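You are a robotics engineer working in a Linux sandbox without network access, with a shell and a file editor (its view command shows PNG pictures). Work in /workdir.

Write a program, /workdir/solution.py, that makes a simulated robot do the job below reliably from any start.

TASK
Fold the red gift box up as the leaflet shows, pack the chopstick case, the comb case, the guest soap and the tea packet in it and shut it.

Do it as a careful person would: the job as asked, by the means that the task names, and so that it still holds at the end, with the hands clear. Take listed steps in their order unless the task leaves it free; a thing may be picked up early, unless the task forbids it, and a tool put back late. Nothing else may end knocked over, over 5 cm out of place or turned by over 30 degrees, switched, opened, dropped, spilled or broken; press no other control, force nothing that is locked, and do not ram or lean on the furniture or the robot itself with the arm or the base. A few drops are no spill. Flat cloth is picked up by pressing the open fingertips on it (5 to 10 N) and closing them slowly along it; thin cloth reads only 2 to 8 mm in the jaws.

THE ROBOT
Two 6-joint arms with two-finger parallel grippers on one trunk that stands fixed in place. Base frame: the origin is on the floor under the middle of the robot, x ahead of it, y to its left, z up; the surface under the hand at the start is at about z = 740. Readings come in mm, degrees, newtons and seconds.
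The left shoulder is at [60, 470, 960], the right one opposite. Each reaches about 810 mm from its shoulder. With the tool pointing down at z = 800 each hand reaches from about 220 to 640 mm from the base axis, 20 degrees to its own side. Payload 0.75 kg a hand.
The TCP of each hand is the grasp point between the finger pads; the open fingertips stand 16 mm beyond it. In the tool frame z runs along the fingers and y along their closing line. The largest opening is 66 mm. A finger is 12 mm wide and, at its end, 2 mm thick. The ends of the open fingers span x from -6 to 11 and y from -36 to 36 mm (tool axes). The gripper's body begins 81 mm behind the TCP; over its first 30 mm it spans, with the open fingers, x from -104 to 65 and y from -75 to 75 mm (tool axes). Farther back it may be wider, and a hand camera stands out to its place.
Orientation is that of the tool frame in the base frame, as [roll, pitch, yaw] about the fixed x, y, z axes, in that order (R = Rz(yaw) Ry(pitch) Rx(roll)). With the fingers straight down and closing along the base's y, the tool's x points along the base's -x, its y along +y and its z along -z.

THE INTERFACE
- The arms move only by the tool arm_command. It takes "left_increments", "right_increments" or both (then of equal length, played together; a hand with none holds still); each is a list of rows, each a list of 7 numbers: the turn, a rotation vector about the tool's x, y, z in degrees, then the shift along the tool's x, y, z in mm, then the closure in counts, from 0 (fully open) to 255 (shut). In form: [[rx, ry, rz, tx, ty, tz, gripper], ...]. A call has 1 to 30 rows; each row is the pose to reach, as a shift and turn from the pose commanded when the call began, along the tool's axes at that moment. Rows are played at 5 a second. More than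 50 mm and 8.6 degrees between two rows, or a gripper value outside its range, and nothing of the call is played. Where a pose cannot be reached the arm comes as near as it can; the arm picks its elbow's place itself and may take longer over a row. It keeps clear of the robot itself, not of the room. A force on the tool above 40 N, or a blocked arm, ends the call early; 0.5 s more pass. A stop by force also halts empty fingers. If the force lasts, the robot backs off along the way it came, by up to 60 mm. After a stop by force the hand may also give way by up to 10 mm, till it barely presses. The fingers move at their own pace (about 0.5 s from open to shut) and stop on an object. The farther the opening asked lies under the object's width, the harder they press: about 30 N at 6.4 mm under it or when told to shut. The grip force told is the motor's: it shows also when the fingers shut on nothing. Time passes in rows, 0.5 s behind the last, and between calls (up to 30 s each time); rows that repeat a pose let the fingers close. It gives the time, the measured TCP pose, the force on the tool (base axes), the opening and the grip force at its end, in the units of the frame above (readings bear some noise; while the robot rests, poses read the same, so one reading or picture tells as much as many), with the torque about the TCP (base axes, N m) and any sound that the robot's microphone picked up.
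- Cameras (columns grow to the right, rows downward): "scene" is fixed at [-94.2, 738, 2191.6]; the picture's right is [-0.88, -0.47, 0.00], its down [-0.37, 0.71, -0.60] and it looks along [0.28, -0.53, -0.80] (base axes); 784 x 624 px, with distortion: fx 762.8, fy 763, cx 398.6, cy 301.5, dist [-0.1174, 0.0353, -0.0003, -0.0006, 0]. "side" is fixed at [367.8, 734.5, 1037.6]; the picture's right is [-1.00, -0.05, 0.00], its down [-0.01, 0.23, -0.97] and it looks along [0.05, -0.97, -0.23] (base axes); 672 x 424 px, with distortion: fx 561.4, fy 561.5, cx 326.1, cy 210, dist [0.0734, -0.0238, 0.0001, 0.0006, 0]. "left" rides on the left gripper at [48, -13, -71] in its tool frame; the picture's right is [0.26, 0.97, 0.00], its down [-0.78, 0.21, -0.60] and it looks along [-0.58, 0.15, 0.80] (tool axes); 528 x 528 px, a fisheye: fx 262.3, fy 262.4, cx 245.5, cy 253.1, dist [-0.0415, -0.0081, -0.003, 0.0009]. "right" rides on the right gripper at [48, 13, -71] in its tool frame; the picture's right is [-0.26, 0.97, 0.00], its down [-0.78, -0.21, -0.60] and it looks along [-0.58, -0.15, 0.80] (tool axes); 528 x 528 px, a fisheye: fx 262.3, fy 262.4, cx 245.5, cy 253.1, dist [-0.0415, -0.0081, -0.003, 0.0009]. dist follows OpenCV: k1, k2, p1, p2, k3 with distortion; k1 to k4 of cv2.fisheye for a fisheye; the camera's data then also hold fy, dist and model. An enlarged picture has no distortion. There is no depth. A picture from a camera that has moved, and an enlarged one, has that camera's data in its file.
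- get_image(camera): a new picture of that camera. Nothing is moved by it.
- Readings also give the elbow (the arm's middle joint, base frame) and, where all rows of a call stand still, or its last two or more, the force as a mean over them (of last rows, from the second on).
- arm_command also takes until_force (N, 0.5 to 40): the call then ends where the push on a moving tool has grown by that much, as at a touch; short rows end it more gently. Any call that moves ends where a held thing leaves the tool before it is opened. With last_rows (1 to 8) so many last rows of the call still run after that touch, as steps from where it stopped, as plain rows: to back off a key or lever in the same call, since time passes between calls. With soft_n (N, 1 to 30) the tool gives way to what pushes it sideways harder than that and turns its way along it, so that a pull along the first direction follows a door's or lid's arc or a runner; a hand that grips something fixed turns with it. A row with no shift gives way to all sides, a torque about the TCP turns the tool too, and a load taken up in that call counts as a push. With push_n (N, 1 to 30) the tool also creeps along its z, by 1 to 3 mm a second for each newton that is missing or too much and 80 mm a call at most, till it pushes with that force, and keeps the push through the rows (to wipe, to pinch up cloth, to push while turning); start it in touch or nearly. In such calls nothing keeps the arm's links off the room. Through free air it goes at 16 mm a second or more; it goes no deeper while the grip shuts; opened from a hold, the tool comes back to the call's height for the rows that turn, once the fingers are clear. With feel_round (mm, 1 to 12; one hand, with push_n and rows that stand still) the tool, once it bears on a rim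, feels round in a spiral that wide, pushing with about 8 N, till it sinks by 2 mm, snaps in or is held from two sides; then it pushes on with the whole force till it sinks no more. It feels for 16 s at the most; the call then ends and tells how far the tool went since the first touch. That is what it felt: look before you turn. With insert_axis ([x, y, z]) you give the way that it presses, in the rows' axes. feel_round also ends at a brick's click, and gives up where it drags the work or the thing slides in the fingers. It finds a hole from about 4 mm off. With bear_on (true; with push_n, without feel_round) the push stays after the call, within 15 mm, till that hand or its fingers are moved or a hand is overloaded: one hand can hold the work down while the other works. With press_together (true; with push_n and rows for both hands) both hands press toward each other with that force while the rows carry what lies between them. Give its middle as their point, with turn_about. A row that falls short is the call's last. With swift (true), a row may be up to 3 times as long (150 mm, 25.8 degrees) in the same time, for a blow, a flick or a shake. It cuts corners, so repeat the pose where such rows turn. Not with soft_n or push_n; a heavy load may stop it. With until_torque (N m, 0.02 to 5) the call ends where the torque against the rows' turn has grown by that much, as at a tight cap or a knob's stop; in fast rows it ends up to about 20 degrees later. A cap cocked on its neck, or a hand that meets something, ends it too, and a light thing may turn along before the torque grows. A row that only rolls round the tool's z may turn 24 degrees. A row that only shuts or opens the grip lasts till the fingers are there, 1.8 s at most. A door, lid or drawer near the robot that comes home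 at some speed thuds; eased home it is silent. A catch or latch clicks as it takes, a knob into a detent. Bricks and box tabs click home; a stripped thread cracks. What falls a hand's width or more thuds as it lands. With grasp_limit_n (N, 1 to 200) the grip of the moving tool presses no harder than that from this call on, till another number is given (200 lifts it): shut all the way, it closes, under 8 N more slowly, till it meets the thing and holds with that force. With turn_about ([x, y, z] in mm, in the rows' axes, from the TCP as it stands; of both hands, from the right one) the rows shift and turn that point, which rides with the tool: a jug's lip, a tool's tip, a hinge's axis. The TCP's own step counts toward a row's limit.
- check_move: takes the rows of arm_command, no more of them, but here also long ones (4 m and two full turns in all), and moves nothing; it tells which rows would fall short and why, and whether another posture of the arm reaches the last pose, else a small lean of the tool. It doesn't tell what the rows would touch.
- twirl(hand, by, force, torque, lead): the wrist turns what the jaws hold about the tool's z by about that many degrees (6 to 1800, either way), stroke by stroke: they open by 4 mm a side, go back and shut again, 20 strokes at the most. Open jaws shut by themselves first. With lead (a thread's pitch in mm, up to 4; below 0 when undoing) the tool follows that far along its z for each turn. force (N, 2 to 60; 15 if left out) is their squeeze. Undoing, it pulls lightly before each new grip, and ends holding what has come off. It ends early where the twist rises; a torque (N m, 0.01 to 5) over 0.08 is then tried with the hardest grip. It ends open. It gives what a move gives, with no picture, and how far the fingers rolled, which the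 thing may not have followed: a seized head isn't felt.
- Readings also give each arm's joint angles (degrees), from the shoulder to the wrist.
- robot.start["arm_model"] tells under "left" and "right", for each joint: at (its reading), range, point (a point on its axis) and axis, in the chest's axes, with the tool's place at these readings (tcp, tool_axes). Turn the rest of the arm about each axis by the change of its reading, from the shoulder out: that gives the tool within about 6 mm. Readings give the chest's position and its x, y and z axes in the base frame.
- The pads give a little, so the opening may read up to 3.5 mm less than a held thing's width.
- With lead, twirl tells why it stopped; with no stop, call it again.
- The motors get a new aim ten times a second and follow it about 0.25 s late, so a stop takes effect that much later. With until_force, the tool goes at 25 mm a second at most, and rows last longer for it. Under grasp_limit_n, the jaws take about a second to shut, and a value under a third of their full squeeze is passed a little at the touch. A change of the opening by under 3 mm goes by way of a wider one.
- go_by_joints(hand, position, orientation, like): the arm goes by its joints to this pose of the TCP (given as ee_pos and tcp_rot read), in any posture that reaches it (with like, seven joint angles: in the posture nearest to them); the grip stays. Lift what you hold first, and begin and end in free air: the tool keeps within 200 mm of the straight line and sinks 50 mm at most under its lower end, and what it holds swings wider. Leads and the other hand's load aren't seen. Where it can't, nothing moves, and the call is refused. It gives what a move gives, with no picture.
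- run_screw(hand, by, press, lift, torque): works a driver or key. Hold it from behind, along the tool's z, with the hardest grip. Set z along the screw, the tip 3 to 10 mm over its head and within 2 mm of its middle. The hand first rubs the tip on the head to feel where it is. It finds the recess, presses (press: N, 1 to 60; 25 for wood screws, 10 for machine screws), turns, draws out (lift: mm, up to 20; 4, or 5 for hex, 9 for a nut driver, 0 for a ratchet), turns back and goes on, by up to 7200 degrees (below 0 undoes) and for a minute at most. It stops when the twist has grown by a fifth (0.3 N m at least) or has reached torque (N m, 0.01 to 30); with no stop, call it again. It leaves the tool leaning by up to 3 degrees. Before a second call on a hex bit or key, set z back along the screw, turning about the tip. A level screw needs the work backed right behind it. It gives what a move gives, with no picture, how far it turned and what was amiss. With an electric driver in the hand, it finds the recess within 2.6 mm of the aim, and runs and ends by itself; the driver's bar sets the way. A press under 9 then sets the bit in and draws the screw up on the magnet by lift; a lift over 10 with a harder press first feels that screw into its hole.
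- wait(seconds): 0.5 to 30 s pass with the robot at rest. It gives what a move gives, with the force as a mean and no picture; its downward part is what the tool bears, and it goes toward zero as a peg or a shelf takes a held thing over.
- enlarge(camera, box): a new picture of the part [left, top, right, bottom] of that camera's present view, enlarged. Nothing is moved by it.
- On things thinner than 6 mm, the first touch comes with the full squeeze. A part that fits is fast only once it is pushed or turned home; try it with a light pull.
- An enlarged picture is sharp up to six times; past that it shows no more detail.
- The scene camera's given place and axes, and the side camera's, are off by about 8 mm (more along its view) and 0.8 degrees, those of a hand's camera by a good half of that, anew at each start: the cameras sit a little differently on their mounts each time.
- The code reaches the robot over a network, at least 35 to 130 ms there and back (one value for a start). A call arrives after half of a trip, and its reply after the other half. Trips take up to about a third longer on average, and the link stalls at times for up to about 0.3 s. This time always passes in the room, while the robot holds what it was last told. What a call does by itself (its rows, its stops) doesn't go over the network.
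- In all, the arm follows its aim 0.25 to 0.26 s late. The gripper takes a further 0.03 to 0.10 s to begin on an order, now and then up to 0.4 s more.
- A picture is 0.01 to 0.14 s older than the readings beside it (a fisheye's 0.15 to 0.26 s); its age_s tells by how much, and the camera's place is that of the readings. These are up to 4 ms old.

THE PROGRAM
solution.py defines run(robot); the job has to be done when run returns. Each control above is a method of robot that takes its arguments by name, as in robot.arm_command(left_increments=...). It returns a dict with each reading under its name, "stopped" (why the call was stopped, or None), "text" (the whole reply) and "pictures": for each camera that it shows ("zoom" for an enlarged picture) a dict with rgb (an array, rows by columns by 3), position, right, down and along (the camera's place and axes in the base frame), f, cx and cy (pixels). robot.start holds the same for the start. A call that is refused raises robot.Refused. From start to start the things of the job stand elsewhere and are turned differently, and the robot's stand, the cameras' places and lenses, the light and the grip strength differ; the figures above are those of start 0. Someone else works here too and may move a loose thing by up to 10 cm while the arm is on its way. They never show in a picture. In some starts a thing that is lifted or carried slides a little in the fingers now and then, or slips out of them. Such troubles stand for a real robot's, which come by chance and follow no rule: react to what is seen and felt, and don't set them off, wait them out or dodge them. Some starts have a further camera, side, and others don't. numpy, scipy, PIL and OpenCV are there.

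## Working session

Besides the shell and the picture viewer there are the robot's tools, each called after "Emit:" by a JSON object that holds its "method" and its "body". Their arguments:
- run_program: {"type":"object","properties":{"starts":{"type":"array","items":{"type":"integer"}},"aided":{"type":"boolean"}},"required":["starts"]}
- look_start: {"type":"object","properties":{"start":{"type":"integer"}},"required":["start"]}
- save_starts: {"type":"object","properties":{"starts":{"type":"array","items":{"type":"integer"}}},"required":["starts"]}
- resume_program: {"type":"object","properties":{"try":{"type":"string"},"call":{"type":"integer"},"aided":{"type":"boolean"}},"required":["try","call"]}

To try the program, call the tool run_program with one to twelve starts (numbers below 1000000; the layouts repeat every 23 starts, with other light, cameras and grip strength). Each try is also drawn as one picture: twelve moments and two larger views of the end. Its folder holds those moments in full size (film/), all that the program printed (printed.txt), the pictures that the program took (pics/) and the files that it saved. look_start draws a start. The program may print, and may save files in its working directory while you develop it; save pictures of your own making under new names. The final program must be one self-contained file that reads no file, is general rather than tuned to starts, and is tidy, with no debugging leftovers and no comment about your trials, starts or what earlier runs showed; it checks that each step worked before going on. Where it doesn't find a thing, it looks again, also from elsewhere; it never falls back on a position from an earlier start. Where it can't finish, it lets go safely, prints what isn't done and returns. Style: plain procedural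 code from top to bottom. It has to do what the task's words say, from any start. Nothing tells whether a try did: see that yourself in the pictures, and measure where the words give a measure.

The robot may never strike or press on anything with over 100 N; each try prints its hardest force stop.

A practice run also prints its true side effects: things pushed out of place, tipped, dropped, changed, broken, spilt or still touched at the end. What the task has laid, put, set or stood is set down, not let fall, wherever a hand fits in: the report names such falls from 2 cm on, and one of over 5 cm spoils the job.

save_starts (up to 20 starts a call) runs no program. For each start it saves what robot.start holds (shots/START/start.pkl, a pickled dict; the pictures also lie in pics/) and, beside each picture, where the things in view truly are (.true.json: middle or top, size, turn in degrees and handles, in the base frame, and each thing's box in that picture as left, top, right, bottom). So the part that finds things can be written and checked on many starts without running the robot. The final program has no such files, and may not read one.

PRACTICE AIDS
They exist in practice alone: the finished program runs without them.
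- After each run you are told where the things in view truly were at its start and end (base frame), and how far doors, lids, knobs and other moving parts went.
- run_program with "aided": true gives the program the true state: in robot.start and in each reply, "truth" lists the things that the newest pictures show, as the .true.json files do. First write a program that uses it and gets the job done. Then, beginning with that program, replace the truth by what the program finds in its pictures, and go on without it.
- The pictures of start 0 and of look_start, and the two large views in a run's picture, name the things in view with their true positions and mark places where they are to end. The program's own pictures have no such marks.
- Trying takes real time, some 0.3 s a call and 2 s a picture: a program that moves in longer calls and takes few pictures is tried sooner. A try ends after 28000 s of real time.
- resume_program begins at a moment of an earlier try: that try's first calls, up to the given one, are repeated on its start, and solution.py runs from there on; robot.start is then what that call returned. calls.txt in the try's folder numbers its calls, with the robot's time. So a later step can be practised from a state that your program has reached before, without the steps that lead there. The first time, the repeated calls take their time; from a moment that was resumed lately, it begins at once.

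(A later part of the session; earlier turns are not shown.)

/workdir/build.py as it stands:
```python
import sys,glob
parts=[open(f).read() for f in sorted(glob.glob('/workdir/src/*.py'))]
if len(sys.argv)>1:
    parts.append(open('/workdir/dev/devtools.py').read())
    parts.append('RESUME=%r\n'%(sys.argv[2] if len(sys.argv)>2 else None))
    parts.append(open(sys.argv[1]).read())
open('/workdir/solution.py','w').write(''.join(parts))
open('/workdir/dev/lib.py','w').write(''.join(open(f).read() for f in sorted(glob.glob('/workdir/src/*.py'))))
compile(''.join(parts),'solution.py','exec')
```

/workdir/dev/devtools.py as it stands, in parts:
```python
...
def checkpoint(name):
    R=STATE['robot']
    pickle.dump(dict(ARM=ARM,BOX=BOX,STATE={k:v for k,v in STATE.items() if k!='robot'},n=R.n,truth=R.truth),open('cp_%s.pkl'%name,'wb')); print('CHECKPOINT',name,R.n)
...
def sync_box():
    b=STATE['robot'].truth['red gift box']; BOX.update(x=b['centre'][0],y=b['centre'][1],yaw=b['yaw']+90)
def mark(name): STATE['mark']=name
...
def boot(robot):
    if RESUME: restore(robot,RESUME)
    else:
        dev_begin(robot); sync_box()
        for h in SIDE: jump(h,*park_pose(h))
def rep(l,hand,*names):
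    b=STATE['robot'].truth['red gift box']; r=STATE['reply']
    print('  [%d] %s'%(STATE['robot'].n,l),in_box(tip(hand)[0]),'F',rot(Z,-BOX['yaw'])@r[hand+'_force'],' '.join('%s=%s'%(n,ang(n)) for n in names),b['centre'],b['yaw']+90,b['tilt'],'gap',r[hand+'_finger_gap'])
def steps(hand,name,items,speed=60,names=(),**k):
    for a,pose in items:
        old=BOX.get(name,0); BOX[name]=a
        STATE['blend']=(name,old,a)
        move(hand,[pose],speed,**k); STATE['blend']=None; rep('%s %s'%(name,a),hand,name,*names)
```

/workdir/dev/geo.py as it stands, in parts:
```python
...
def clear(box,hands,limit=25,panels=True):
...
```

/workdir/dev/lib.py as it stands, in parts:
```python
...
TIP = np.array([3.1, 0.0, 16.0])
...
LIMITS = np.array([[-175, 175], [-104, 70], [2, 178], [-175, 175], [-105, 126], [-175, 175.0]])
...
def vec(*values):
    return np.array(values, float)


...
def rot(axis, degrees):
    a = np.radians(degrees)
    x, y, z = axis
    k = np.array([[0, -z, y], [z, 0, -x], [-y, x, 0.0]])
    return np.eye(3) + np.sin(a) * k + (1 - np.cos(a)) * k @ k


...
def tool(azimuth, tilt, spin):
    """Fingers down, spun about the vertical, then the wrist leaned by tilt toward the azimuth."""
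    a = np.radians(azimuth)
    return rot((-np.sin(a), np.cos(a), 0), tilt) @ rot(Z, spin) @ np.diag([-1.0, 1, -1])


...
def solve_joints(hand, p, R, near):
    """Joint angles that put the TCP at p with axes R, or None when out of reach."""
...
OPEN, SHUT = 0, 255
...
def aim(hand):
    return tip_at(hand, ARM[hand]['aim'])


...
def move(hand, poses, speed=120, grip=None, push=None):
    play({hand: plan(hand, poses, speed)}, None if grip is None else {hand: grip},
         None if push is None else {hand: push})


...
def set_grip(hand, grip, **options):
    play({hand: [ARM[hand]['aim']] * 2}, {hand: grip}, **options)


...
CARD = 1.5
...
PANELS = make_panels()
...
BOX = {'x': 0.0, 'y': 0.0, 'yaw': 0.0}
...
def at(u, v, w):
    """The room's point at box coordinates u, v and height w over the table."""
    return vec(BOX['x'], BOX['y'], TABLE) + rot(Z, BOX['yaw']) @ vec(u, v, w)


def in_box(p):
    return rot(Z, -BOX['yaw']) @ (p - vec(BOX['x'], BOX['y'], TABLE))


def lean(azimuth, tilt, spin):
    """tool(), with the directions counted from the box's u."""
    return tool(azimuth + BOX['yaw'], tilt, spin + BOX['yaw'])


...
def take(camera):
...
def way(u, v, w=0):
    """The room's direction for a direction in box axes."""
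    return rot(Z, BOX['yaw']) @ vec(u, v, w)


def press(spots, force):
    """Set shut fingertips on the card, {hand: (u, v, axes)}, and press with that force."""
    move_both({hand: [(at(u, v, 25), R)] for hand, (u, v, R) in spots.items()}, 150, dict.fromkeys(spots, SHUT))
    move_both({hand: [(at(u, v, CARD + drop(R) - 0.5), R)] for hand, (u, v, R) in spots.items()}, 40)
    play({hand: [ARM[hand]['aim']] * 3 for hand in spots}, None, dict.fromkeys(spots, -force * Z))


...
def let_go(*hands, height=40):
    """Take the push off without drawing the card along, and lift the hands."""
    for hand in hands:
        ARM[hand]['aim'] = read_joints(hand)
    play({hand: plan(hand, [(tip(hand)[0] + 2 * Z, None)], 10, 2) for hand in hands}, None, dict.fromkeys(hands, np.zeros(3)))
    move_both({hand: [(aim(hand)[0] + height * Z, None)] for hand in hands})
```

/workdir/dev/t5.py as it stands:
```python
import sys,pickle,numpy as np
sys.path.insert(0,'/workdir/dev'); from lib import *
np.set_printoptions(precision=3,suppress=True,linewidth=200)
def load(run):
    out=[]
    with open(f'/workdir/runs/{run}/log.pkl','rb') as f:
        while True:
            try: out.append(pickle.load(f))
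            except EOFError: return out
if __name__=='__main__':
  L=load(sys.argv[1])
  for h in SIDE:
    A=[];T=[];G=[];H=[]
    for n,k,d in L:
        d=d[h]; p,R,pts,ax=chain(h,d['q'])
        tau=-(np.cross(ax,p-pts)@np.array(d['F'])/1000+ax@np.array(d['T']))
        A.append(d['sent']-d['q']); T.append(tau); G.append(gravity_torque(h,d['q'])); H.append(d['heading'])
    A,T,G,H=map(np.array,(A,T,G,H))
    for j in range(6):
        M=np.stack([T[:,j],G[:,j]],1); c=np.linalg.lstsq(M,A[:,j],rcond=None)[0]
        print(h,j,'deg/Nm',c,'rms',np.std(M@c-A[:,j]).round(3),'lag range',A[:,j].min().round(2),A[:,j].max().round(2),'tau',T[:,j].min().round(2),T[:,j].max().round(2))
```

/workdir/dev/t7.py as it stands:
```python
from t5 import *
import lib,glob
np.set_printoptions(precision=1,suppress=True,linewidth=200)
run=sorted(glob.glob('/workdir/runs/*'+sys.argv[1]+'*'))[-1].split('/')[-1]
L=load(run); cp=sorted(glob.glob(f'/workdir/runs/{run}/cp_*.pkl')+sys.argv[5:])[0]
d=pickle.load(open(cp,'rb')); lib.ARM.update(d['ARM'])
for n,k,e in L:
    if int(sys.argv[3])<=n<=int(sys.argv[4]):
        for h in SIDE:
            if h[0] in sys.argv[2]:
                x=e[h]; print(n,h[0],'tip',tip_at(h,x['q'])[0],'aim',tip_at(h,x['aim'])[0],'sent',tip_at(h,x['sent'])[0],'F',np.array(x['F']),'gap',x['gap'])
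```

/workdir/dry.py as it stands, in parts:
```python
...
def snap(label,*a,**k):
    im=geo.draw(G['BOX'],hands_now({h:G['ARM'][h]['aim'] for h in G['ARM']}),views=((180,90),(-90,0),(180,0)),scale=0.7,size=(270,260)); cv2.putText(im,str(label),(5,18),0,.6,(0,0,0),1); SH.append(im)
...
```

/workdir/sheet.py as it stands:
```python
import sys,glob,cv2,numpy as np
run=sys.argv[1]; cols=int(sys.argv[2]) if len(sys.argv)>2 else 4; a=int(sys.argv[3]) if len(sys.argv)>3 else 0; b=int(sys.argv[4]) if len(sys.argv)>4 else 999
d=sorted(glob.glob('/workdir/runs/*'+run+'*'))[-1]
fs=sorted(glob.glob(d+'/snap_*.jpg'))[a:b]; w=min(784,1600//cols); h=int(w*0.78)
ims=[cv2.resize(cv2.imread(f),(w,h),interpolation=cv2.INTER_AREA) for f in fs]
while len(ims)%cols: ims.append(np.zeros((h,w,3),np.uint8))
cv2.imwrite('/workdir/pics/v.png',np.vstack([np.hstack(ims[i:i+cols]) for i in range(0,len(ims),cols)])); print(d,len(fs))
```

Emit:
{"method": "resume_program", "body": {"try": "034_start9", "call": 129, "aided": true}}

```text
start 9: the program crashed; ended at 216 s after 28 calls; force stops 0; side effects: none; picture: runs/036_start9/film.png
truly, at the start (base frame, mm): red gift box middle [362.0, -110.0, 741.0], turned -92.0 degrees; chopstick case middle [322.0, 215.0, 748.0], turned -45.0 degrees; red gift box inside top [366.0, -110.0, 742.0], turned -92.0 degrees; comb case middle [309.0, -510.0, 748.0], turned -144.0 degrees; guest soap middle [538.0, 106.0, 749.0], turned 88.0 degrees; tea packet middle [552.0, -375.0, 749.0], turned 98.0 degrees; red gift box right inner wall middle [357.0, -300.0, 741.0], turned to 0.0 degrees (shut 90.0, open 0.0); red gift box right wall top middle [358.0, -270.0, 741.0], turned to 0.0 degrees (shut 90.0, open 0.0); red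 gift box left front ear middle [283.0, 15.0, 741.0], turned to -0.0 degrees (shut 90.0, open 0.0); red gift box right outer wall middle [359.0, -239.0, 741.0], turned to 0.0 degrees (shut 90.0, open 0.0); red gift box left outer wall middle [366.0, 20.0, 741.0], turned to 0.0 degrees (shut 90.0, open 0.0); red gift box left wall top middle [367.0, 51.0, 741.0], turned to 0.0 degrees (shut 90.0, open 0.0); red gift box right back ear middle [442.0, -235.0, 741.0], turned to 0.0 degrees (shut 90.0, open 0.0); red gift box left inner wall middle [367.0, 81.0, 741.0], turned to 0.0 degrees (shut 90.0, open 0.0); red gift box right front ear middle [276.0, -230.0, 741.0], turned to -0.0 degrees (shut 90.0, open 0.0); red gift box front wall middle [278.0, -107.0, 741.0], turned to 0.0 degrees (shut 90.0, open 0.0)
truly, at the end (base frame, mm): red gift box middle [380.0, -89.0, 749.0], turned -86.0 degrees; chopstick case middle [322.0, 215.0, 748.0], turned -45.0 degrees; red gift box inside top [384.0, -89.0, 749.0], turned -86.0 degrees; comb case middle [309.0, -510.0, 748.0], turned -144.0 degrees; guest soap middle [538.0, 106.0, 749.0], turned 88.0 degrees; tea packet middle [552.0, -375.0, 749.0], turned 98.0 degrees; red gift box back wall middle [464.0, -84.0, 741.0], turned to 8.9 degrees (shut 90.0, open 0.0); red gift box right back ear middle [470.0, -207.0, 741.0], turned to 0.0 degrees (shut 90.0, open 0.0); red gift box right outer wall middle [388.0, -219.0, 750.0], turned to 2.2 degrees (shut 90.0, open 0.0); red gift box front wall middle [299.0, -94.0, 768.0], turned to 16.1 degrees (shut 90.0, open 0.0); red gift box lid middle [547.0, -79.0, 742.0], turned to -1.2 degrees (shut 90.0, open 0.0); red gift box right inner wall middle [395.0, -256.0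, 781.0], turned to 38.8 degrees (shut 90.0, open 0.0); red gift box right wall top middle [391.0, -249.0, 753.0], turned to 37.5 degrees (shut 90.0, open 0.0); red gift box left inner wall middle [368.0, 101.0, 750.0], turned to -0.0 degrees (shut 90.0, open 0.0); red gift box right lid wing middle [556.0, -190.0, 750.0], turned to 24.1 degrees (shut 90.0, open 0.0); red gift box right front ear middle [308.0, -217.0, 768.0], turned to 0.0 degrees (shut 90.0, open 0.0)
truly, parts that move: red gift box right inner wall turns from 90 (shut) to 0 (open) degrees: 0 at the start, 0 to 38.9 on the way, 38.8 at the end; red gift box right wall top turns from 90 (shut) to 0 (open) degrees: 0 at the start, 0 to 37.8 on the way, 37.5 at the end; red gift box left front ear turns from 90 (shut) to 0 (open) degrees: -0 at the start, -0 to 0.1 on the way, 0.1 at the end; red gift box right outer wall turns from 90 (shut) to 0 (open) degrees: 0 at the start, 0 to 2.2 on the way, 2.2 at the end; red gift box left outer wall turns from 90 (shut) to 0 (open) degrees: 0 at the start, 0 to 0.6 on the way, 0.4 at the end; red gift box left wall top turns from 90 (shut) to 0 (open) degrees: 0 at the start, 0 to 0.4 on the way, 0.3 at the end; red gift box right back ear turns from 90 (shut) to 0 (open) degrees: 0 at the start, 0 to 0.1 on the way, 0 at the end; red gift box left inner wall turns from 90 (shut) to 0 (open) degrees: 0 at the start, 0 to 0 on the way, -0 at the end
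.0 0 gap 0.1
[143 200s] 100 | ([379.0, -90.0, 741.0], 4.0, 0) back=27? front=16 lid=5? Rinner=39 Router=2 Rtop=38 Rwing=24?
  [144] back 110 [ 34.  -69.2  80.6] F [-10.8  -4.4   3.1] back=26.8 lid=5.1 right wing=24.1 [380.0, -90.0, 741.0] 4.0 0 gap 0.1
  [145] back 120 [ 40.1 -19.8  44.8] F [-10.7  -7.9   2.2] back=8.5 lid=-1.2 right wing=24.1 [380.0, -90.0, 741.0] 4.0 0 gap 0.1
  [146] back 132 [ 30.6 -21.5  35.2] F [11.5  7.8 -5.1] back=8.5 lid=-1.2 right wing=24.1 [380.0, -90.0, 741.0] 4.0 0 gap 0.1
[147 204s] 112 | ([380.0, -90.0, 741.0], 4.0, 0) back=8 front=16 Rinner=39? Router=2 Rtop=38? Rwing=24?
  [150] away [ 30.1 -22.   35.3] F [ 8.9  6.1 -4.3] back=8.8 [380.0, -89.0, 749.0] 4.0 8 gap 0.1
  [151] back 155 [ 18.4 -19.9  22.1] F [ 9.6  8.6 -4.4] back=8.8 lid=-1.2 right wing=24.1 [380.0, -89.0, 749.0] 4.0 8 gap 0.1
  [152] back 172 [ 12.3 -19.6   7.2] F [ 8.8  8.5 -4.5] back=8.8 lid=-1.2 right wing=24.1 [380.0, -89.0, 746.0] 4.0 5 gap 0.1
  [153] pressed [ 11.  -23.1   4.2] F [ 2.7  2.5 -1.2] back=8.9 [379.0, -89.0, 743.0] 4.0 2 gap 0.1
[154 212s] flat | ([379.0, -89.0, 743.0], 4.0, 2) back=9 front=16 Rinner=39 Router=2 Rtop=38 Rwing=24?
  [156] back 140 [ 25.3 -20.   36.1] F [-8.2 -6.2  2. ] back=8.9 lid=-1.2 right wing=24.1 [380.0, -89.0, 749.0] 4.0 8 gap 0.1
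  [157] back 115 [ 42.4 -19.4  46.6] F [-10.8  -7.4   2.6] back=8.9 lid=-1.2 right wing=24.1 [380.0, -89.0, 749.0] 4.0 8 gap 0.1
Traceback (most recent call last):
  File "solution.py", line 667, in run
    steps(hand,'back',[(a,(on_wall(1,a,45,-20,off),lean(az,T,0))) for a,off,az,T in ((140,5,-50,20),(115,5,-35,36),(97,15,-35,45))],names=N)
    ~~~~~^^^^^^^^^^^^^^^^^^^^^^^^^^^^^^^^^^^^^^^^^^^^^^^^^^^^^^^^^^^^^^^^^^^^^^^^^^^^^^^^^^^^^^^^^^^^^^^^^^^^^^^^^^^^^^^^^^^^^^^^^^^^^^^^^^^
  File "solution.py", line 640, in steps
    move(hand,[pose],speed,**k); STATE['blend']=None; rep('%s %s'%(name,a),hand,name,*names)
    ~~~~^^^^^^^^^^^^^^^^^^^^^^^
  File "solution.py", line 225, in move
    play({hand: plan(hand, poses, speed)}, None if grip is None else {hand: grip},
                ~~~~^^^^^^^^^^^^^^^^^^^^
  File "solution.py", line 176, in plan
    raise Failed('the %s hand cannot reach %s' % (hand, np.round(p1)))
<run_path>.Failed: the right hand cannot reach [ 442. -110.  787.]
```

```bash
cd /workdir; head -12 runs/036_start9/printed.txt; python3 sheet.py 036 2
```

```text
[133 188s] pressed | ([376.0, -92.0, 741.0], 2.0, 0) back=13? front=16 Rinner=39 Router=2 Rtop=38
  [136] under [ 169.  -138.7    7.5] F [-9.9 -3.6  4.8] back=12.2 lid=0.0 right wing=0.1 [376.0, -92.0, 741.0] 2.0 0 gap 0.1
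  [137] back 18 [ 170.2 -132.5   22.2] F [1.2 0.3 1.3] back=17.1 lid=0.0 right wing=5.5 [378.0, -90.0, 741.0] 3.0 0 gap 0.1
  [138] back 28 [ 168.8 -126.8   36.7] F [-2.1 -1.   3.3] back=21.6 lid=0.9 right wing=11.0 [380.0, -90.0, 741.0] 4.0 0 gap 0.1
  [139] back 42 [ 158.5 -121.9   56.5] F [11.6  0.4 -8. ] back=26.8 lid=3.7 right wing=22.5 [380.0, -89.0, 741.0] 4.0 0 gap 0.1
  [140] back 60 [ 128.1 -116.4   86.5] F [11.6  0.8 -2.4] back=26.8 lid=5.1 right wing=44.4 [380.0, -90.0, 742.0] 4.0 0 gap 0.1
  [141] back 80 [  86.8 -112.   106.8] F [10.1  0.9 -6.7] back=26.8 lid=5.1 right wing=24.1 [379.0, -90.0, 741.0] 4.0 0 gap 0.1
  [142] back 100 [  42.4 -105.1  108.5] F [ 0.7  0.4 -5.8] back=26.8 lid=5.1 right wing=24.1 [379.0, -90.0, 741.0] 4.0 0 gap 0.1
[143 200s] 100 | ([379.0, -90.0, 741.0], 4.0, 0) back=27? front=16 lid=5? Rinner=39 Router=2 Rtop=38 Rwing=24?
  [144] back 110 [ 34.  -69.2  80.6] F [-10.8  -4.4   3.1] back=26.8 lid=5.1 right wing=24.1 [380.0, -90.0, 741.0] 4.0 0 gap 0.1
  [145] back 120 [ 40.1 -19.8  44.8] F [-10.7  -7.9   2.2] back=8.5 lid=-1.2 right wing=24.1 [380.0, -90.0, 741.0] 4.0 0 gap 0.1
  [146] back 132 [ 30.6 -21.5  35.2] F [11.5  7.8 -5.1] back=8.5 lid=-1.2 right wing=24.1 [380.0, -90.0, 741.0] 4.0 0 gap 0.1
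/workdir/runs/036_start9 3
```

View /workdir/pics/v.png

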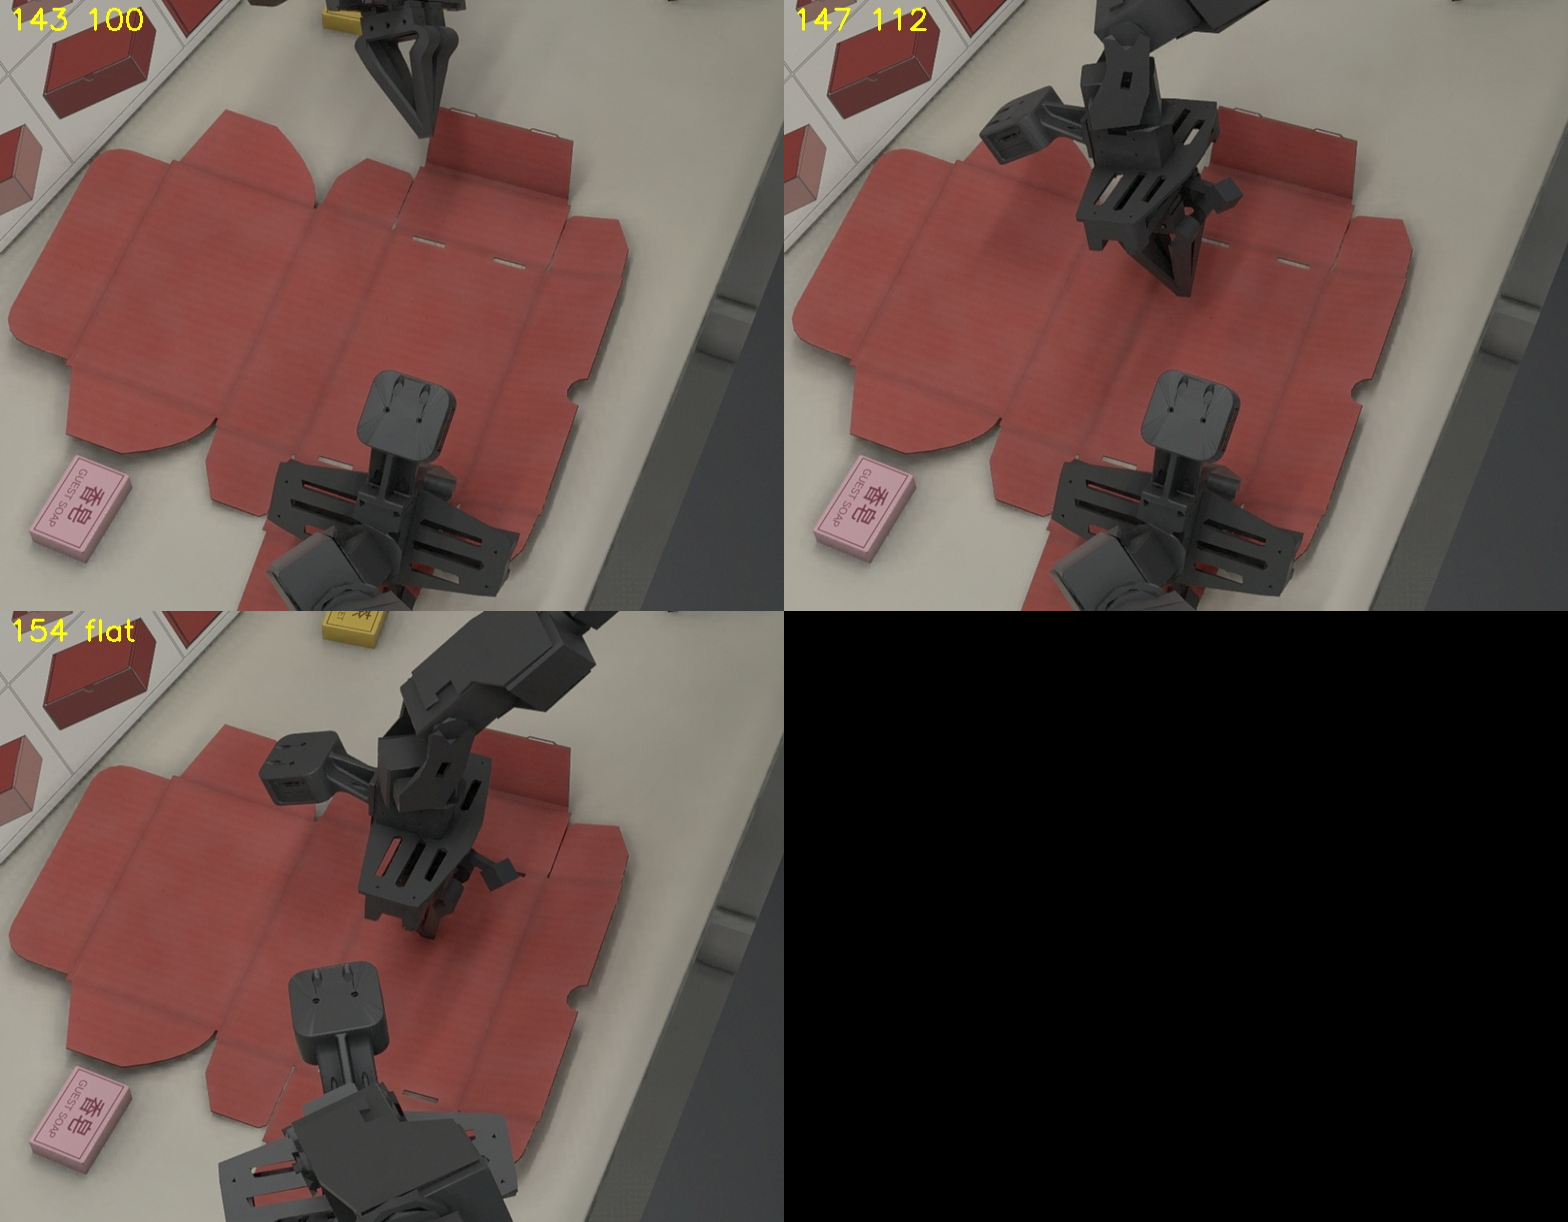

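```bash
cd /workdir
cat > dev/x3.py <<'EOF'
def on_wall(e,a,r,v,off):
    c,s=np.cos(np.radians(a)),np.sin(np.radians(a))
    return at(e*(56+r*c+off*s),v,CARD/2+r*s-off*c)
def run(robot):
    boot(robot); hand='right'
    if 'DRY' in globals():
        BOX.update({'x':376,'y':-92,'yaw':2,'right top':42,'right inner':48}); move('left',[(at(0,10,2),tool(90,35,10))],grip=SHUT); move('right',[(at(0,-162,21),lean(-90,0,0))],grip=SHUT)
    sync_box(); p0,R0=aim(hand)
    for name,e,pre,top,pin in (('front',-1,20,50,(-102,25,lean(92,30,-90))),('back',1,25,75,(104,70,lean(92,33,5)))):
        mark(name)
        set_grip(hand,215); R1=rot(way(0,-e),pre)@R0; move(hand,[(p0,R1)],60); set_grip(hand,SHUT); rep('regrasp',hand)
        let_go('left'); press({'left':pin},14)
        c=at(56*e,0,0.75)
        def pitch(a):
            Q=rot(way(0,e),a); BOX['tip']=(Q,c); BOX[name]=a
            return c+Q@(p0-c),Q@R1
        for a in np.linspace(0,top,6)[1:]: move(hand,[pitch(a)],50); rep('%s %d'%(name,a),hand,name)
        snap(name)
        free=0.535*(top-8.5)
        move(hand,[pitch(a) for a in np.linspace(top,free,4)[1:]],50); let_go('left',height=30)
        move('left',[(aim('left')[0]+way(0,130,90),None)])
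        move(hand,[pitch(a) for a in np.linspace(free,0,4)[1:]],50); BOX[name]=free; rep('down',hand,name)
        mark('hold'+name)
        if e<0: press({'left':(0,60,lean(92,30,-30))},14)
    H=lean(88,40,-90); move('left',[(at(-30,148,70),H)]); press({'left':(-30,148,H)},22)
    set_grip(hand,150); move(hand,[(p0+70*R1@-Z,R1)]); rep('off',hand,'back','front'); snap('end')
    checkpoint('D')
EOF
python3 build.py dev/x3.py && python3 dry.py 9
```

```text
 
     l elbow>67 roll -37..-1 pitch 33..73 spin -35..-23 step 6
     r elbow>110 roll 0..0 pitch 41..72 spin 22..31 step 4
front Lrail/plate:10
     r elbow>94 roll -65..9 pitch 23..66 spin 21..107 step 21
     l elbow>67 roll -37..-24 pitch 23..37 spin -40..55 step 5
holdfront 
     l elbow>78 roll -32..-30 pitch 28..33 spin -1..50 step 6
back 
     r elbow>64 roll -57..12 pitch 19..97 spin 20..93 step 24
     l elbow>58 roll -33..-29 pitch 31..44 spin -29..1 step 5Traceback (most recent call last):
  File "/workdir/dry.py", line 61, in <module>
    try: G['run'](f); print('dry ok, time',round(f.t))
         ~~~~~~~~^^^
  File "/workdir/solution.py", line 658, in run
    for a in np.linspace(0,top,6)[1:]: move(hand,[pitch(a)],50); rep('%s %d'%(name,a),hand,name)
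                                       ~~~~^^^^^^^^^^^^^^^^^^^^
  File "/workdir/solution.py", line 225, in move
    play({hand: plan(hand, poses, speed)}, None if grip is None else {hand: grip},
                ~~~~^^^^^^^^^^^^^^^^^^^^
  File "/workdir/solution.py", line 176, in plan
    raise Failed('the %s hand cannot reach %s' % (hand, np.round(p1)))
<run_path>.Failed: the right hand cannot reach [ 443. -252.  800.]
```

```bash
cd /workdir/dev; python3 - <<'EOF'
from lib import *
np.set_printoptions(precision=0,suppress=True)
for lean_u in (-30,-20,35,45,50):
  for out in (-10,0,12,25):
    R=rot(Y,lean_u)@tool(-90,out,0)
    p=vec(443,-254,800) if lean_u>0 else vec(376,-254,761)
    print(lean_u,out,solve_joints('right',p-R@TIP,R,vec(0,0,90,0,60,0)))
EOF
```

```text
-30 -10 [ 50.  25. 125. -61.  34. 106.]
-30 0 [ 46.  22. 131. -77.  22. 118.]
-30 12 [ 39.  20. 138.  45. -12. -11.]
-30 25 [ 29.  21. 141. -23. -22.  47.]
-20 -10 [ 46.  25. 120. -39.  35.  80.]
-20 0 [ 41.  21. 126. -38.  22.  76.]
-20 12 [ 35.  19. 132. -11.   6.  44.]
-20 25 [ 26.  20. 136. -71. -15.  96.]
35 -10 [ 27.  57.  52.   6. 106.  23.]
35 0 [ 23.  53.  59.  13. 100.  21.]
35 12 [19. 50. 67. 22. 93. 18.]
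35 25 [14. 47. 75. 33. 86. 11.]
45 -10 [ 25.  68.  35.  10. 122.  23.]
45 0 [ 22.  63.  45.  17. 114.  23.]
45 12 [ 18.  58.  55.  25. 106.  21.]
45 25 [13. 54. 66. 34. 98. 17.]
50 -10 [ 25.  77.  20.  12. 133.  24.]
50 0 [ 21.  69.  36.  19. 122.  24.]
50 12 [ 17.  63.  49.  27. 112.  23.]
50 25 [ 13.  58.  61.  36. 103.  20.]
```

```bash
cd /workdir; sed -i "s/('back',1,25,75/('back',1,29,74/" dev/x3.py; cat >> dev/x3.py <<'EOF'
    sync_box(); mark('under'); N=('lid','right wing')
    move(hand,[(at(-20,-200,110),lean(-90,25,0)),(at(110,-200,70),lean(-70,50,0)),(on_wall(1,36,90,-160,20),lean(-70,58,0))],grip=SHUT); take('right')
    mark('lift')
    steps(hand,'back',[(a,(on_wall(1,a,r,v,off),lean(az,T,0))) for a,r,v,off,az,T in ((36,90,-120,20,-70,58),(48,90,-100,16,-65,65),(60,85,-82,8,-60,65),(80,75,-70,6,-50,55),(100,48,-40,5,-35,42),(125,45,-20,5,-40,26),(150,45,-20,4,-60,15),(170,45,-20,2,-90,10))],names=N)
    snap('flat'); mark('release')
    steps(hand,'back',[(a,(on_wall(1,a,45,v,off),lean(az,T,0))) for a,v,off,az,T in ((140,-20,5,-50,20),(115,-50,5,-40,34),(87,-90,14,-45,48))],names=N)
    move(hand,[(at(100,-190,110),lean(-60,25,0))]); snap('end'); checkpoint('E')
EOF
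python3 build.py dev/x3.py && python3 dry.py 9
```

```text
dry ok, time 95
 
     l elbow>67 roll -37..-1 pitch 33..73 spin -35..-23 step 6
     r elbow>110 roll 0..0 pitch 41..72 spin 22..31 step 4
front Lrail/plate:10
     r elbow>94 roll -65..9 pitch 23..66 spin 21..107 step 21
     l elbow>67 roll -37..-24 pitch 23..37 spin -40..55 step 5
holdfront 
     l elbow>78 roll -32..-30 pitch 28..33 spin -1..50 step 6
back Lfish/leftouter:5
     r elbow>44 roll -74..15 pitch 19..114 spin 20..112 step 30
     l elbow>58 roll -36..-29 pitch 31..48 spin -30..1 step 5
holdback 
     l elbow>88 roll -84..-38 pitch 27..46 spin -9..119 step 7
     r elbow>130 roll -74..-52 pitch 19..26 spin 92..112 step 8
under Rrail/table:17
     r elbow>64 roll -36..54 pitch 21..84 spin -20..72 step 23
lift Rrail/table:17 Rdummy/leaflet:0 Rfish/rightwing:-2 Rrail/rightwing:0 Rfish/lid:5
     r elbow>56 roll 10..60 pitch 43..91 spin -16..34 step 6
release Rfish/rightwing:2
     r elbow>63 roll 15..41 pitch 48..87 spin 2..29 step 5
```

```bash
cd /workdir/dev; cat > best.py <<'EOF'
"""Best tool orientations along waypoints (clearance + joints), by dynamic programming."""
from lib import *
import lib,geo,itertools
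from multiprocessing import Pool
np.set_printoptions(precision=0,suppress=True,linewidth=200)
def score(box,hand,p,R,gap,other,touch,detail=False,half=None):
    if half is not None: p=p+gap/2*R[:,1]*np.sign(R[:,1]@half)
    q=solve_joints(hand,p-R@TIP,R,vec(0,0,90,0,60,0))
    if q is None or np.any(q<LIMITS[:,0]+8) or np.any(q>LIMITS[:,1]-8): return (-99,{},q) if detail else -99
    s={'pitch':(abs(q[4])-12)*1.2,'elbow':(q[2]-25)*0.9}
    if min(s.values())<0 and not detail: return min(s.values())
    hands={hand:(p,R,gap)}; hands.update(other or {})
    for (a,b),d in geo.clear(box,hands,20).items():
        k=hand[0].upper()
        if a[0]!=k and b[0]!=k: continue
        if a[1:] in ('fp','fm'):
            if b in touch: continue
            if b=='table': d+=15
            elif b in PANELS: d=3*d+6
        elif b=='table': d+=4
        s[a+'/'+b]=d
    v=min(20,*s.values())
    return (v,{k:round(x) for k,x in s.items() if x<20},q) if detail else v
def _f(a): return score(*a[:-1],half=a[-1])
def best(hand,ways,other=None,azs=range(-180,180,20),tilts=(10,20,30,40,50,60,70),spins=range(-180,180,30),cost=0.04,half=None):
    """ways: (box changes, tip, gap, touch)"""
    grid=list(itertools.product(azs,tilts,spins)); Rs=np.array([lean(*g) for g in grid]); S=[]; boxes=[]; box=dict(BOX)
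    with Pool(8) as P:
        for ch,p,gap,touch in ways:
            box=dict(box,**ch); boxes.append(box); S.append(np.array(P.map(_f,[(box,hand,p,R,gap,other,touch,half) for R in Rs],200)))
    D=np.degrees(np.arccos(np.clip((np.einsum('aij,bij->ab',Rs,Rs)-1)/2,-1,1))); T=cost*D+0.002*D**2
    c=np.exp(-S[0]/6)*20; back=[]
    for s in S[1:]:
        m=c[:,None]+T; back.append(m.argmin(0)); c=m.min(0)+np.exp(-s/6)*20
    i=c.argmin(); path=[i]
    for b in back[::-1]: i=b[i]; path.append(i)
    for i,box,(ch,p,gap,touch) in zip(path[::-1],boxes,ways):
        v,d,q=score(box,hand,p,Rs[i],gap,other,touch,True,half); print(ch,in_box(p),grid[i],round(v),d,q)
def on_wall(e,a,r,v,off):
    c,s=np.cos(np.radians(a)),np.sin(np.radians(a))
    return at(e*(56+r*c+off*s),v,CARD/2+r*s-off*c)
EOF
cat > b1.py <<'EOF'
from best import *
BOX.update({'x':378,'y':-90,'yaw':0,'right top':38,'right inner':39,'front':22})
other={'left':(at(-30,148,2),lean(88,40,-90),0)}
W=[({'back':a},on_wall(1,a,r,v,off),0,('lid','back','right wing')) for a,r,v,off in ((36,90,-120,20),(48,90,-100,16),(60,85,-82,8),(80,75,-70,6),(100,48,-40,5),(125,45,-20,5),(150,45,-20,4),(170,45,-20,2))]
best('right',W,other,azs=range(-120,1,15))
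EOF
nproc; time python3 b1.py
```

```text
2
{'back': 36} [ 141. -120.   37.] (-60, 50, -150) 20 {} [ 12.  59.  60.  47.  84. 147.]
{'back': 48} [ 128. -100.   57.] (-60, 60, -150) 20 {} [ 12.  60.  60.  56.  89. 145.]
{'back': 60} [105. -82.  70.] (-60, 70, -150) 10 {'Rrail/right wing': 10} [ 13.  60.  65.  64.  92. 142.]
{'back': 80} [ 75. -70.  74.] (-45, 60, -150) 13 {'Rrail/tuck': 13} [ 19.  59.  60.  51.  96. 157.]
{'back': 100} [ 53. -40.  49.] (-45, 60, -150) 20 {'Rdummy/right wing': 20} [ 22.  60.  63.  53.  90. 156.]
{'back': 125} [ 34. -20.  40.] (-45, 50, -150) 20 {} [ 27.  54.  70.  48.  80. 158.]
{'back': 150} [ 19. -20.  27.] (-45, 40, -150) 20 {} [ 31.  49.  78.  41.  70. 160.]
{'back': 170} [ 12. -20.  11.] (-45, 40, -150) 20 {} [ 31.  50.  80.  42.  68. 159.]
real	0m21.252s
user	0m38.654s
sys	0m0.293s
```

```bash
cd /workdir; python3 - <<'EOF'
s=open('dev/x3.py').read()
s=s[:s.index("    sync_box(); mark('under')")]+'''    sync_box(); mark('under'); N=('lid','right wing')
    move(hand,[(at(-10,-210,110),lean(-80,30,-70)),(at(110,-200,70),lean(-65,50,-145)),(on_wall(1,36,90,-160,20),lean(-62,54,-145))],grip=SHUT); take('right')
    mark('lift')
    steps(hand,'back',[(a,(on_wall(1,a,r,v,off),lean(az,T,-145))) for a,r,v,off,az,T in ((36,90,-120,20,-62,54),(48,90,-100,16,-60,62),(60,85,-82,8,-58,68),(80,75,-70,6,-48,62),(100,48,-40,5,-45,58),(125,45,-20,5,-45,48),(150,45,-20,4,-45,35),(170,45,-20,2,-45,25))],names=N)
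    snap('flat'); mark('release')
    steps(hand,'back',[(a,(on_wall(1,a,45,v,off),lean(az,T,-145))) for a,v,off,az,T in ((140,-20,5,-45,38),(115,-50,5,-45,52),(87,-90,14,-50,58))],names=N)
    move(hand,[(at(100,-190,110),lean(-60,35,-145))]); snap('end'); checkpoint('E')
'''
open('dev/x3.py','w').write(s)
EOF
python3 build.py dev/x3.py && python3 dry.py 9 | tail -7;  python3 build.py dev/x3.py /workdir/runs/034_start9/cp_C.pkl
```

```text
     r elbow>130 roll -74..-52 pitch 19..26 spin 92..112 step 8
under 
     r elbow>58 roll -42..48 pitch 26..88 spin 51..136 step 10
lift 
     r elbow>54 roll 28..60 pitch 60..96 spin 136..163 step 4
release 
     r elbow>66 roll 32..50 pitch 63..90 spin 141..160 step 4
```

Emit:
{"method": "resume_program", "body": {"try": "034_start9", "call": 98, "aided": true}}

```text
start 9: the program ran to its end; ended at 236 s after 65 calls; force stops 0; side effects: gift box left side is still touched; picture: runs/037_start9/film.png
truly, at the start (base frame, mm): red gift box middle [362.0, -110.0, 741.0], turned -92.0 degrees; chopstick case middle [322.0, 215.0, 748.0], turned -45.0 degrees; red gift box inside top [366.0, -110.0, 742.0], turned -92.0 degrees; comb case middle [309.0, -510.0, 748.0], turned -144.0 degrees; guest soap middle [538.0, 106.0, 749.0], turned 88.0 degrees; tea packet middle [552.0, -375.0, 749.0], turned 98.0 degrees; red gift box right inner wall middle [357.0, -300.0, 741.0], turned to 0.0 degrees (shut 90.0, open 0.0); red gift box right wall top middle [358.0, -270.0, 741.0], turned to 0.0 degrees (shut 90.0, open 0.0); red gift box left front ear middle [283.0, 15.0, 741.0], turned to -0.0 degrees (shut 90.0, open 0.0); red gift box right outer wall middle [359.0, -239.0, 741.0], turned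 to 0.0 degrees (shut 90.0, open 0.0); red gift box left outer wall middle [366.0, 20.0, 741.0], turned to 0.0 degrees (shut 90.0, open 0.0); red gift box left wall top middle [367.0, 51.0, 741.0], turned to 0.0 degrees (shut 90.0, open 0.0); red gift box right back ear middle [442.0, -235.0, 741.0], turned to 0.0 degrees (shut 90.0, open 0.0); red gift box left inner wall middle [367.0, 81.0, 741.0], turned to 0.0 degrees (shut 90.0, open 0.0); red gift box right front ear middle [276.0, -230.0, 741.0], turned to -0.0 degrees (shut 90.0, open 0.0); red gift box front wall middle [278.0, -107.0, 741.0], turned to 0.0 degrees (shut 90.0, open 0.0)
truly, at the end (base frame, mm): red gift box middle [391.0, -90.0, 741.0], turned -85.0 degrees; chopstick case middle [322.0, 215.0, 748.0], turned -45.0 degrees; red gift box inside top [395.0, -90.0, 742.0], turned -85.0 degrees; comb case middle [309.0, -510.0, 748.0], turned -144.0 degrees; guest soap middle [538.0, 106.0, 749.0], turned 88.0 degrees; tea packet middle [552.0, -375.0, 749.0], turned 98.0 degrees; red gift box left wall top middle [376.0, 70.0, 741.0], turned to 2.5 degrees (shut 90.0, open 0.0); red gift box left outer wall middle [379.0, 39.0, 741.0], turned to -0.2 degrees (shut 90.0, open 0.0); red gift box left inner wall middle [373.0, 100.0, 742.0], turned to 0.0 degrees (shut 90.0, open 0.0); red gift box left front ear middle [299.0, 25.0, 751.0], turned to 1.1 degrees (shut 90.0, open 0.0); red gift box left back ear middle [459.0, 40.0, 753.0], turned to 1.3 degrees (shut 90.0, open 0.0); red gift box right inner wall middle [406.0, -256.0, 774.0], turned to 38.6 degrees (shut 90.0, open 0.0); red gift box right back ear middle [482.0, -205.0, 753.0], turned to 0.0 degrees (shut 90.0, open 0.0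); red gift box right lid wing middle [560.0, -189.0, 789.0], turned to 0.4 degrees (shut 90.0, open 0.0); red gift box right wall top middle [406.0, -249.0, 745.0], turned to 37.3 degrees (shut 90.0, open 0.0); red gift box right outer wall middle [403.0, -219.0, 742.0], turned to 2.4 degrees (shut 90.0, open 0.0)
truly, parts that move: red gift box right inner wall turns from 90 (shut) to 0 (open) degrees: 0 at the start, 0 to 70.4 on the way, 38.6 at the end; red gift box right wall top turns from 90 (shut) to 0 (open) degrees: 0 at the start, 0 to 72.9 on the way, 37.3 at the end; red gift box left front ear turns from 90 (shut) to 0 (open) degrees: -0 at the start, -0 to 3.7 on the way, 1.1 at the end; red gift box right outer wall turns from 90 (shut) to 0 (open) degrees: 0 at the start, -0.3 to 5.2 on the way, 2.4 at the end; red gift box left outer wall turns from 90 (shut) to 0 (open) degrees: 0 at the start, -0.2 to 4.6 on the way, -0.2 at the end; red gift box left wall top turns from 90 (shut) to 0 (open) degrees: 0 at the start, 0 to 2.5 on the way, 2.5 at the end; red gift box right back ear turns from 90 (shut) to 0 (open) degrees: 0 at the start, -0.9 to 0 on the way, 0 at the end; red gift box left inner wall turns from 90 (shut) to 0 (open) degrees: 0 at the start, 0 to 0 on the way, 0 at the end
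=11.1 [376.0, -93.0, 758.0] 2.0 14 gap 0.9
  [130] back 29 [  16.6 -161.7   45.8] F [-7.7 -5.   2.6] back=25.9 [381.0, -93.0, 771.0] 2.0 29 gap 0.9
  [131] back 44 [  29.6 -161.2   55.2] F [-8.8 -4.   1.9] back=41.2 [390.0, -93.0, 782.0] 2.0 44 gap 0.9
  [132] back 59 [  45.1 -161.3   60.7] F [-10.5  -4.4   2.8] back=56.8 [401.0, -92.0, 790.0] 2.0 58 gap 0.9
  [133] back 74 [  61.5 -160.7   63.3] F [-14.2  -5.4   3.7] back=70.3 [413.0, -92.0, 797.0] 2.0 72 gap 0.9
[134 194s] back | ([413.0, -92.0, 797.0], 2.0, 72) back=70 front=22? lid=2 Rinner=43 Router=5 Rtop=41
  [139] down [   2.5 -161.5   22.1] F [1.3 1.2 3.2] back=31.2 [382.0, -92.0, 745.0] 1.0 4 gap 0.9
  [145] off [ -32.3 -160.3   82.7] F [ 4.4  5.4 -4.8] back=31.2 front=21.6 [379.0, -93.0, 741.0] 1.0 0 gap 26.8
[146 212s] end | ([379.0, -93.0, 741.0], 1.0, 0) back=31? front=22? Rinner=39 Router=4 Rtop=38
CHECKPOINT D 146
  [150] back 36 [ 146.7 -130.7   40.3] F [-5.4 -5.8  3.4] back=31.2 lid=0.0 right wing=0.6 [384.0, -92.0, 744.0] 3.0 2 gap 0.0
  [151] back 48 [ 137.5 -115.8   57. ] F [-13.1  -7.6   3.2] back=31.2 lid=0.0 right wing=7.9 [388.0, -91.0, 750.0] 4.0 5 gap 0.0
  [152] back 60 [104.1 -80.5  67.6] F [14.6  4.5 -7.1] back=25.5 lid=0.0 right wing=0.4 [391.0, -90.0, 741.0] 5.0 0 gap 0.0
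  [153] back 80 [ 74.9 -69.9  70. ] F [ 5.6  2.2 -5.6] back=25.5 lid=0.0 right wing=0.4 [391.0, -90.0, 741.0] 5.0 0 gap 0.0
  [154] back 100 [ 51.3 -40.6  47.4] F [ 5.2  1.4 -0.2] back=25.5 lid=0.0 right wing=0.4 [391.0, -90.0, 741.0] 5.0 0 gap 0.0
  [155] back 125 [ 34.9 -21.4  38.6] F [12.4  5.6 -7. ] back=25.5 lid=0.0 right wing=0.4 [391.0, -90.0, 741.0] 5.0 0 gap 0.0
  [156] back 150 [ 18.6 -20.   26.2] F [ 9.9  6.9 -5.5] back=25.5 lid=0.0 right wing=0.4 [391.0, -90.0, 741.0] 5.0 0 gap 0.0
  [157] back 170 [ 11.4 -20.7   8.7] F [ 9.4  7.6 -5.5] back=25.5 lid=0.0 right wing=0.4 [391.0, -90.0, 741.0] 5.0 0 gap 0.0
[158 230s] flat | ([391.0, -90.0, 741.0], 5.0, 0) back=26 front=21 Ltop=2 Rinner=39? Router=2 Rtop=37?
  [159] back 140 [ 26.5 -19.8  35.1] F [-9.  -6.   3.4] back=25.5 lid=0.0 right wing=0.4 [391.0, -90.0, 741.0] 5.0 0 gap 0.0
  [160] back 115 [ 43.3 -50.5  45.8] F [-10.9  -4.6   3.5] back=25.5 lid=0.0 right wing=0.4 [391.0, -90.0, 741.0] 5.0 0 gap 0.0
  [161] back 87 [ 72.7 -88.9  47. ] F [-11.3  -3.3   4.9] back=25.5 lid=0.0 right wing=0.4 [391.0, -90.0, 741.0] 5.0 0 gap 0.0
[163 236s] end | ([391.0, -90.0, 741.0], 5.0, 0) back=26? front=21? Ltop=2 Rinner=39 Router=2 Rtop=37
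CHECKPOINT E 163
```

```bash
cd /workdir; head -14 runs/037_start9/printed.txt; python3 sheet.py 037 3; cd dev; python3 t7.py 037 lr 146 153
```

```text
  [101] regrasp [  -0.7 -161.2   22.7] F [-8.6 -6.   1.8]  [376.0, -93.0, 741.0] 1.0 0 gap 1.1
  [107] front 10 [  -4.4 -161.3   29.1] F [ 8.   5.6 -3.9] front=9.2 [373.0, -93.0, 750.0] 1.0 9 gap 1.0
  [108] front 20 [ -10.1 -161.4   38.5] F [ 8.1  4.5 -4.9] front=19.3 [371.0, -93.0, 760.0] 1.0 19 gap 1.0
  [109] front 30 [ -17.8 -161.5   46.1] F [ 7.4  4.9 -3.6] front=29.5 [367.0, -93.0, 769.0] 1.0 30 gap 1.0
  [110] front 40 [ -26.2 -161.8   52.2] F [ 5.2  5.7 -3.7] front=39.5 [361.0, -93.0, 777.0] 1.0 40 gap 1.0
  [111] front 50 [ -34.8 -161.9   55.9] F [ 4.3  4.5 -4.5] front=49.4 [355.0, -93.0, 784.0] 1.0 49 gap 1.0
[112 165s] front | ([355.0, -93.0, 784.0], 1.0, 49) front=50 Rinner=47 Rtop=42
  [117] down [   0.2 -160.6   22.6] F [-7.6 -4.3  2.4] front=21.6 [373.0, -92.0, 741.0] 2.0 0 gap 1.0
  [123] regrasp [   0.6 -160.6   20.9] F [3.  2.1 1.4]  [374.0, -92.0, 741.0] 2.0 0 gap 0.9
  [129] back 14 [   7.2 -161.7   36. ] F [-4.7 -4.8  1.8] back=11.1 [376.0, -93.0, 758.0] 2.0 14 gap 0.9
  [130] back 29 [  16.6 -161.7   45.8] F [-7.7 -5.   2.6] back=25.9 [381.0, -93.0, 771.0] 2.0 29 gap 0.9
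  [131] back 44 [  29.6 -161.2   55.2] F [-8.8 -4.   1.9] back=41.2 [390.0, -93.0, 782.0] 2.0 44 gap 0.9
  [132] back 59 [  45.1 -161.3   60.7] F [-10.5  -4.4   2.8] back=56.8 [401.0, -92.0, 790.0] 2.0 58 gap 0.9
  [133] back 74 [  61.5 -160.7   63.3] F [-14.2  -5.4   3.7] back=70.3 [413.0, -92.0, 797.0] 2.0 72 gap 0.9
/workdir/runs/037_start9 5
147 l tip [345.   51.3 744.3] aim [343.4  54.5 744.2] sent [340.5  58.9 730.5] F [-4.3  4.8 22. ] gap 0.0
147 r tip [ 509.8 -266.   792.7] aim [ 522.3 -250.5  777.5] sent [ 515.3 -264.7  799.7] F [-12.4  -1.7   3.4] gap 0.0
148 l tip [345.1  51.2 744.4] aim [343.4  54.5 744.2] sent [340.5  58.9 730.5] F [-5.   6.1 22.8] gap 0.0
148 r tip [ 523.2 -248.2  781. ] aim [ 522.3 -250.5  777.5] sent [ 527.2 -248.5  787.6] F [-12.8  -2.1   2.2] gap 0.0
150 l tip [345.6  51.6 744.2] aim [343.4  54.5 744.2] sent [340.5  58.9 730.5] F [-4.7  7.6 22.6] gap 0.0
150 r tip [ 528.  -221.1  780.3] aim [ 521.6 -210.5  777.5] sent [ 526.7 -208.1  788. ] F [-5.3 -5.9  3.4] gap 0.0
151 l tip [345.9  51.7 744.4] aim [343.4  54.5 744.2] sent [340.5  58.9 730.5] F [-5.2  8.2 22.5] gap 0.0
151 r tip [ 518.5 -206.4  797. ] aim [ 508.8 -190.7  796.9] sent [ 513.  -188.6  807.6] F [-13.   -7.8   3.2] gap 0.0
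152 l tip [346.1  51.8 744.3] aim [343.4  54.5 744.2] sent [340.5  58.9 730.5] F [-4.4  6.6 22.9] gap 0.0
152 r tip [ 484.4 -171.6  807.6] aim [ 485.8 -173.1  810.4] sent [ 490.4 -170.9  828.3] F [14.5  4.8 -7.1] gap 0.0
153 l tip [346.1  51.8 744.3] aim [343.4  54.5 744.2] sent [340.5  58.9 730.5] F [-4.6  6.2 21.9] gap 0.0
153 r tip [ 455.1 -161.5  810. ] aim [ 455.1 -161.7  813.6] sent [ 460.9 -159.8  831. ] F [ 5.6  2.3 -5.6] gap 0.0
```

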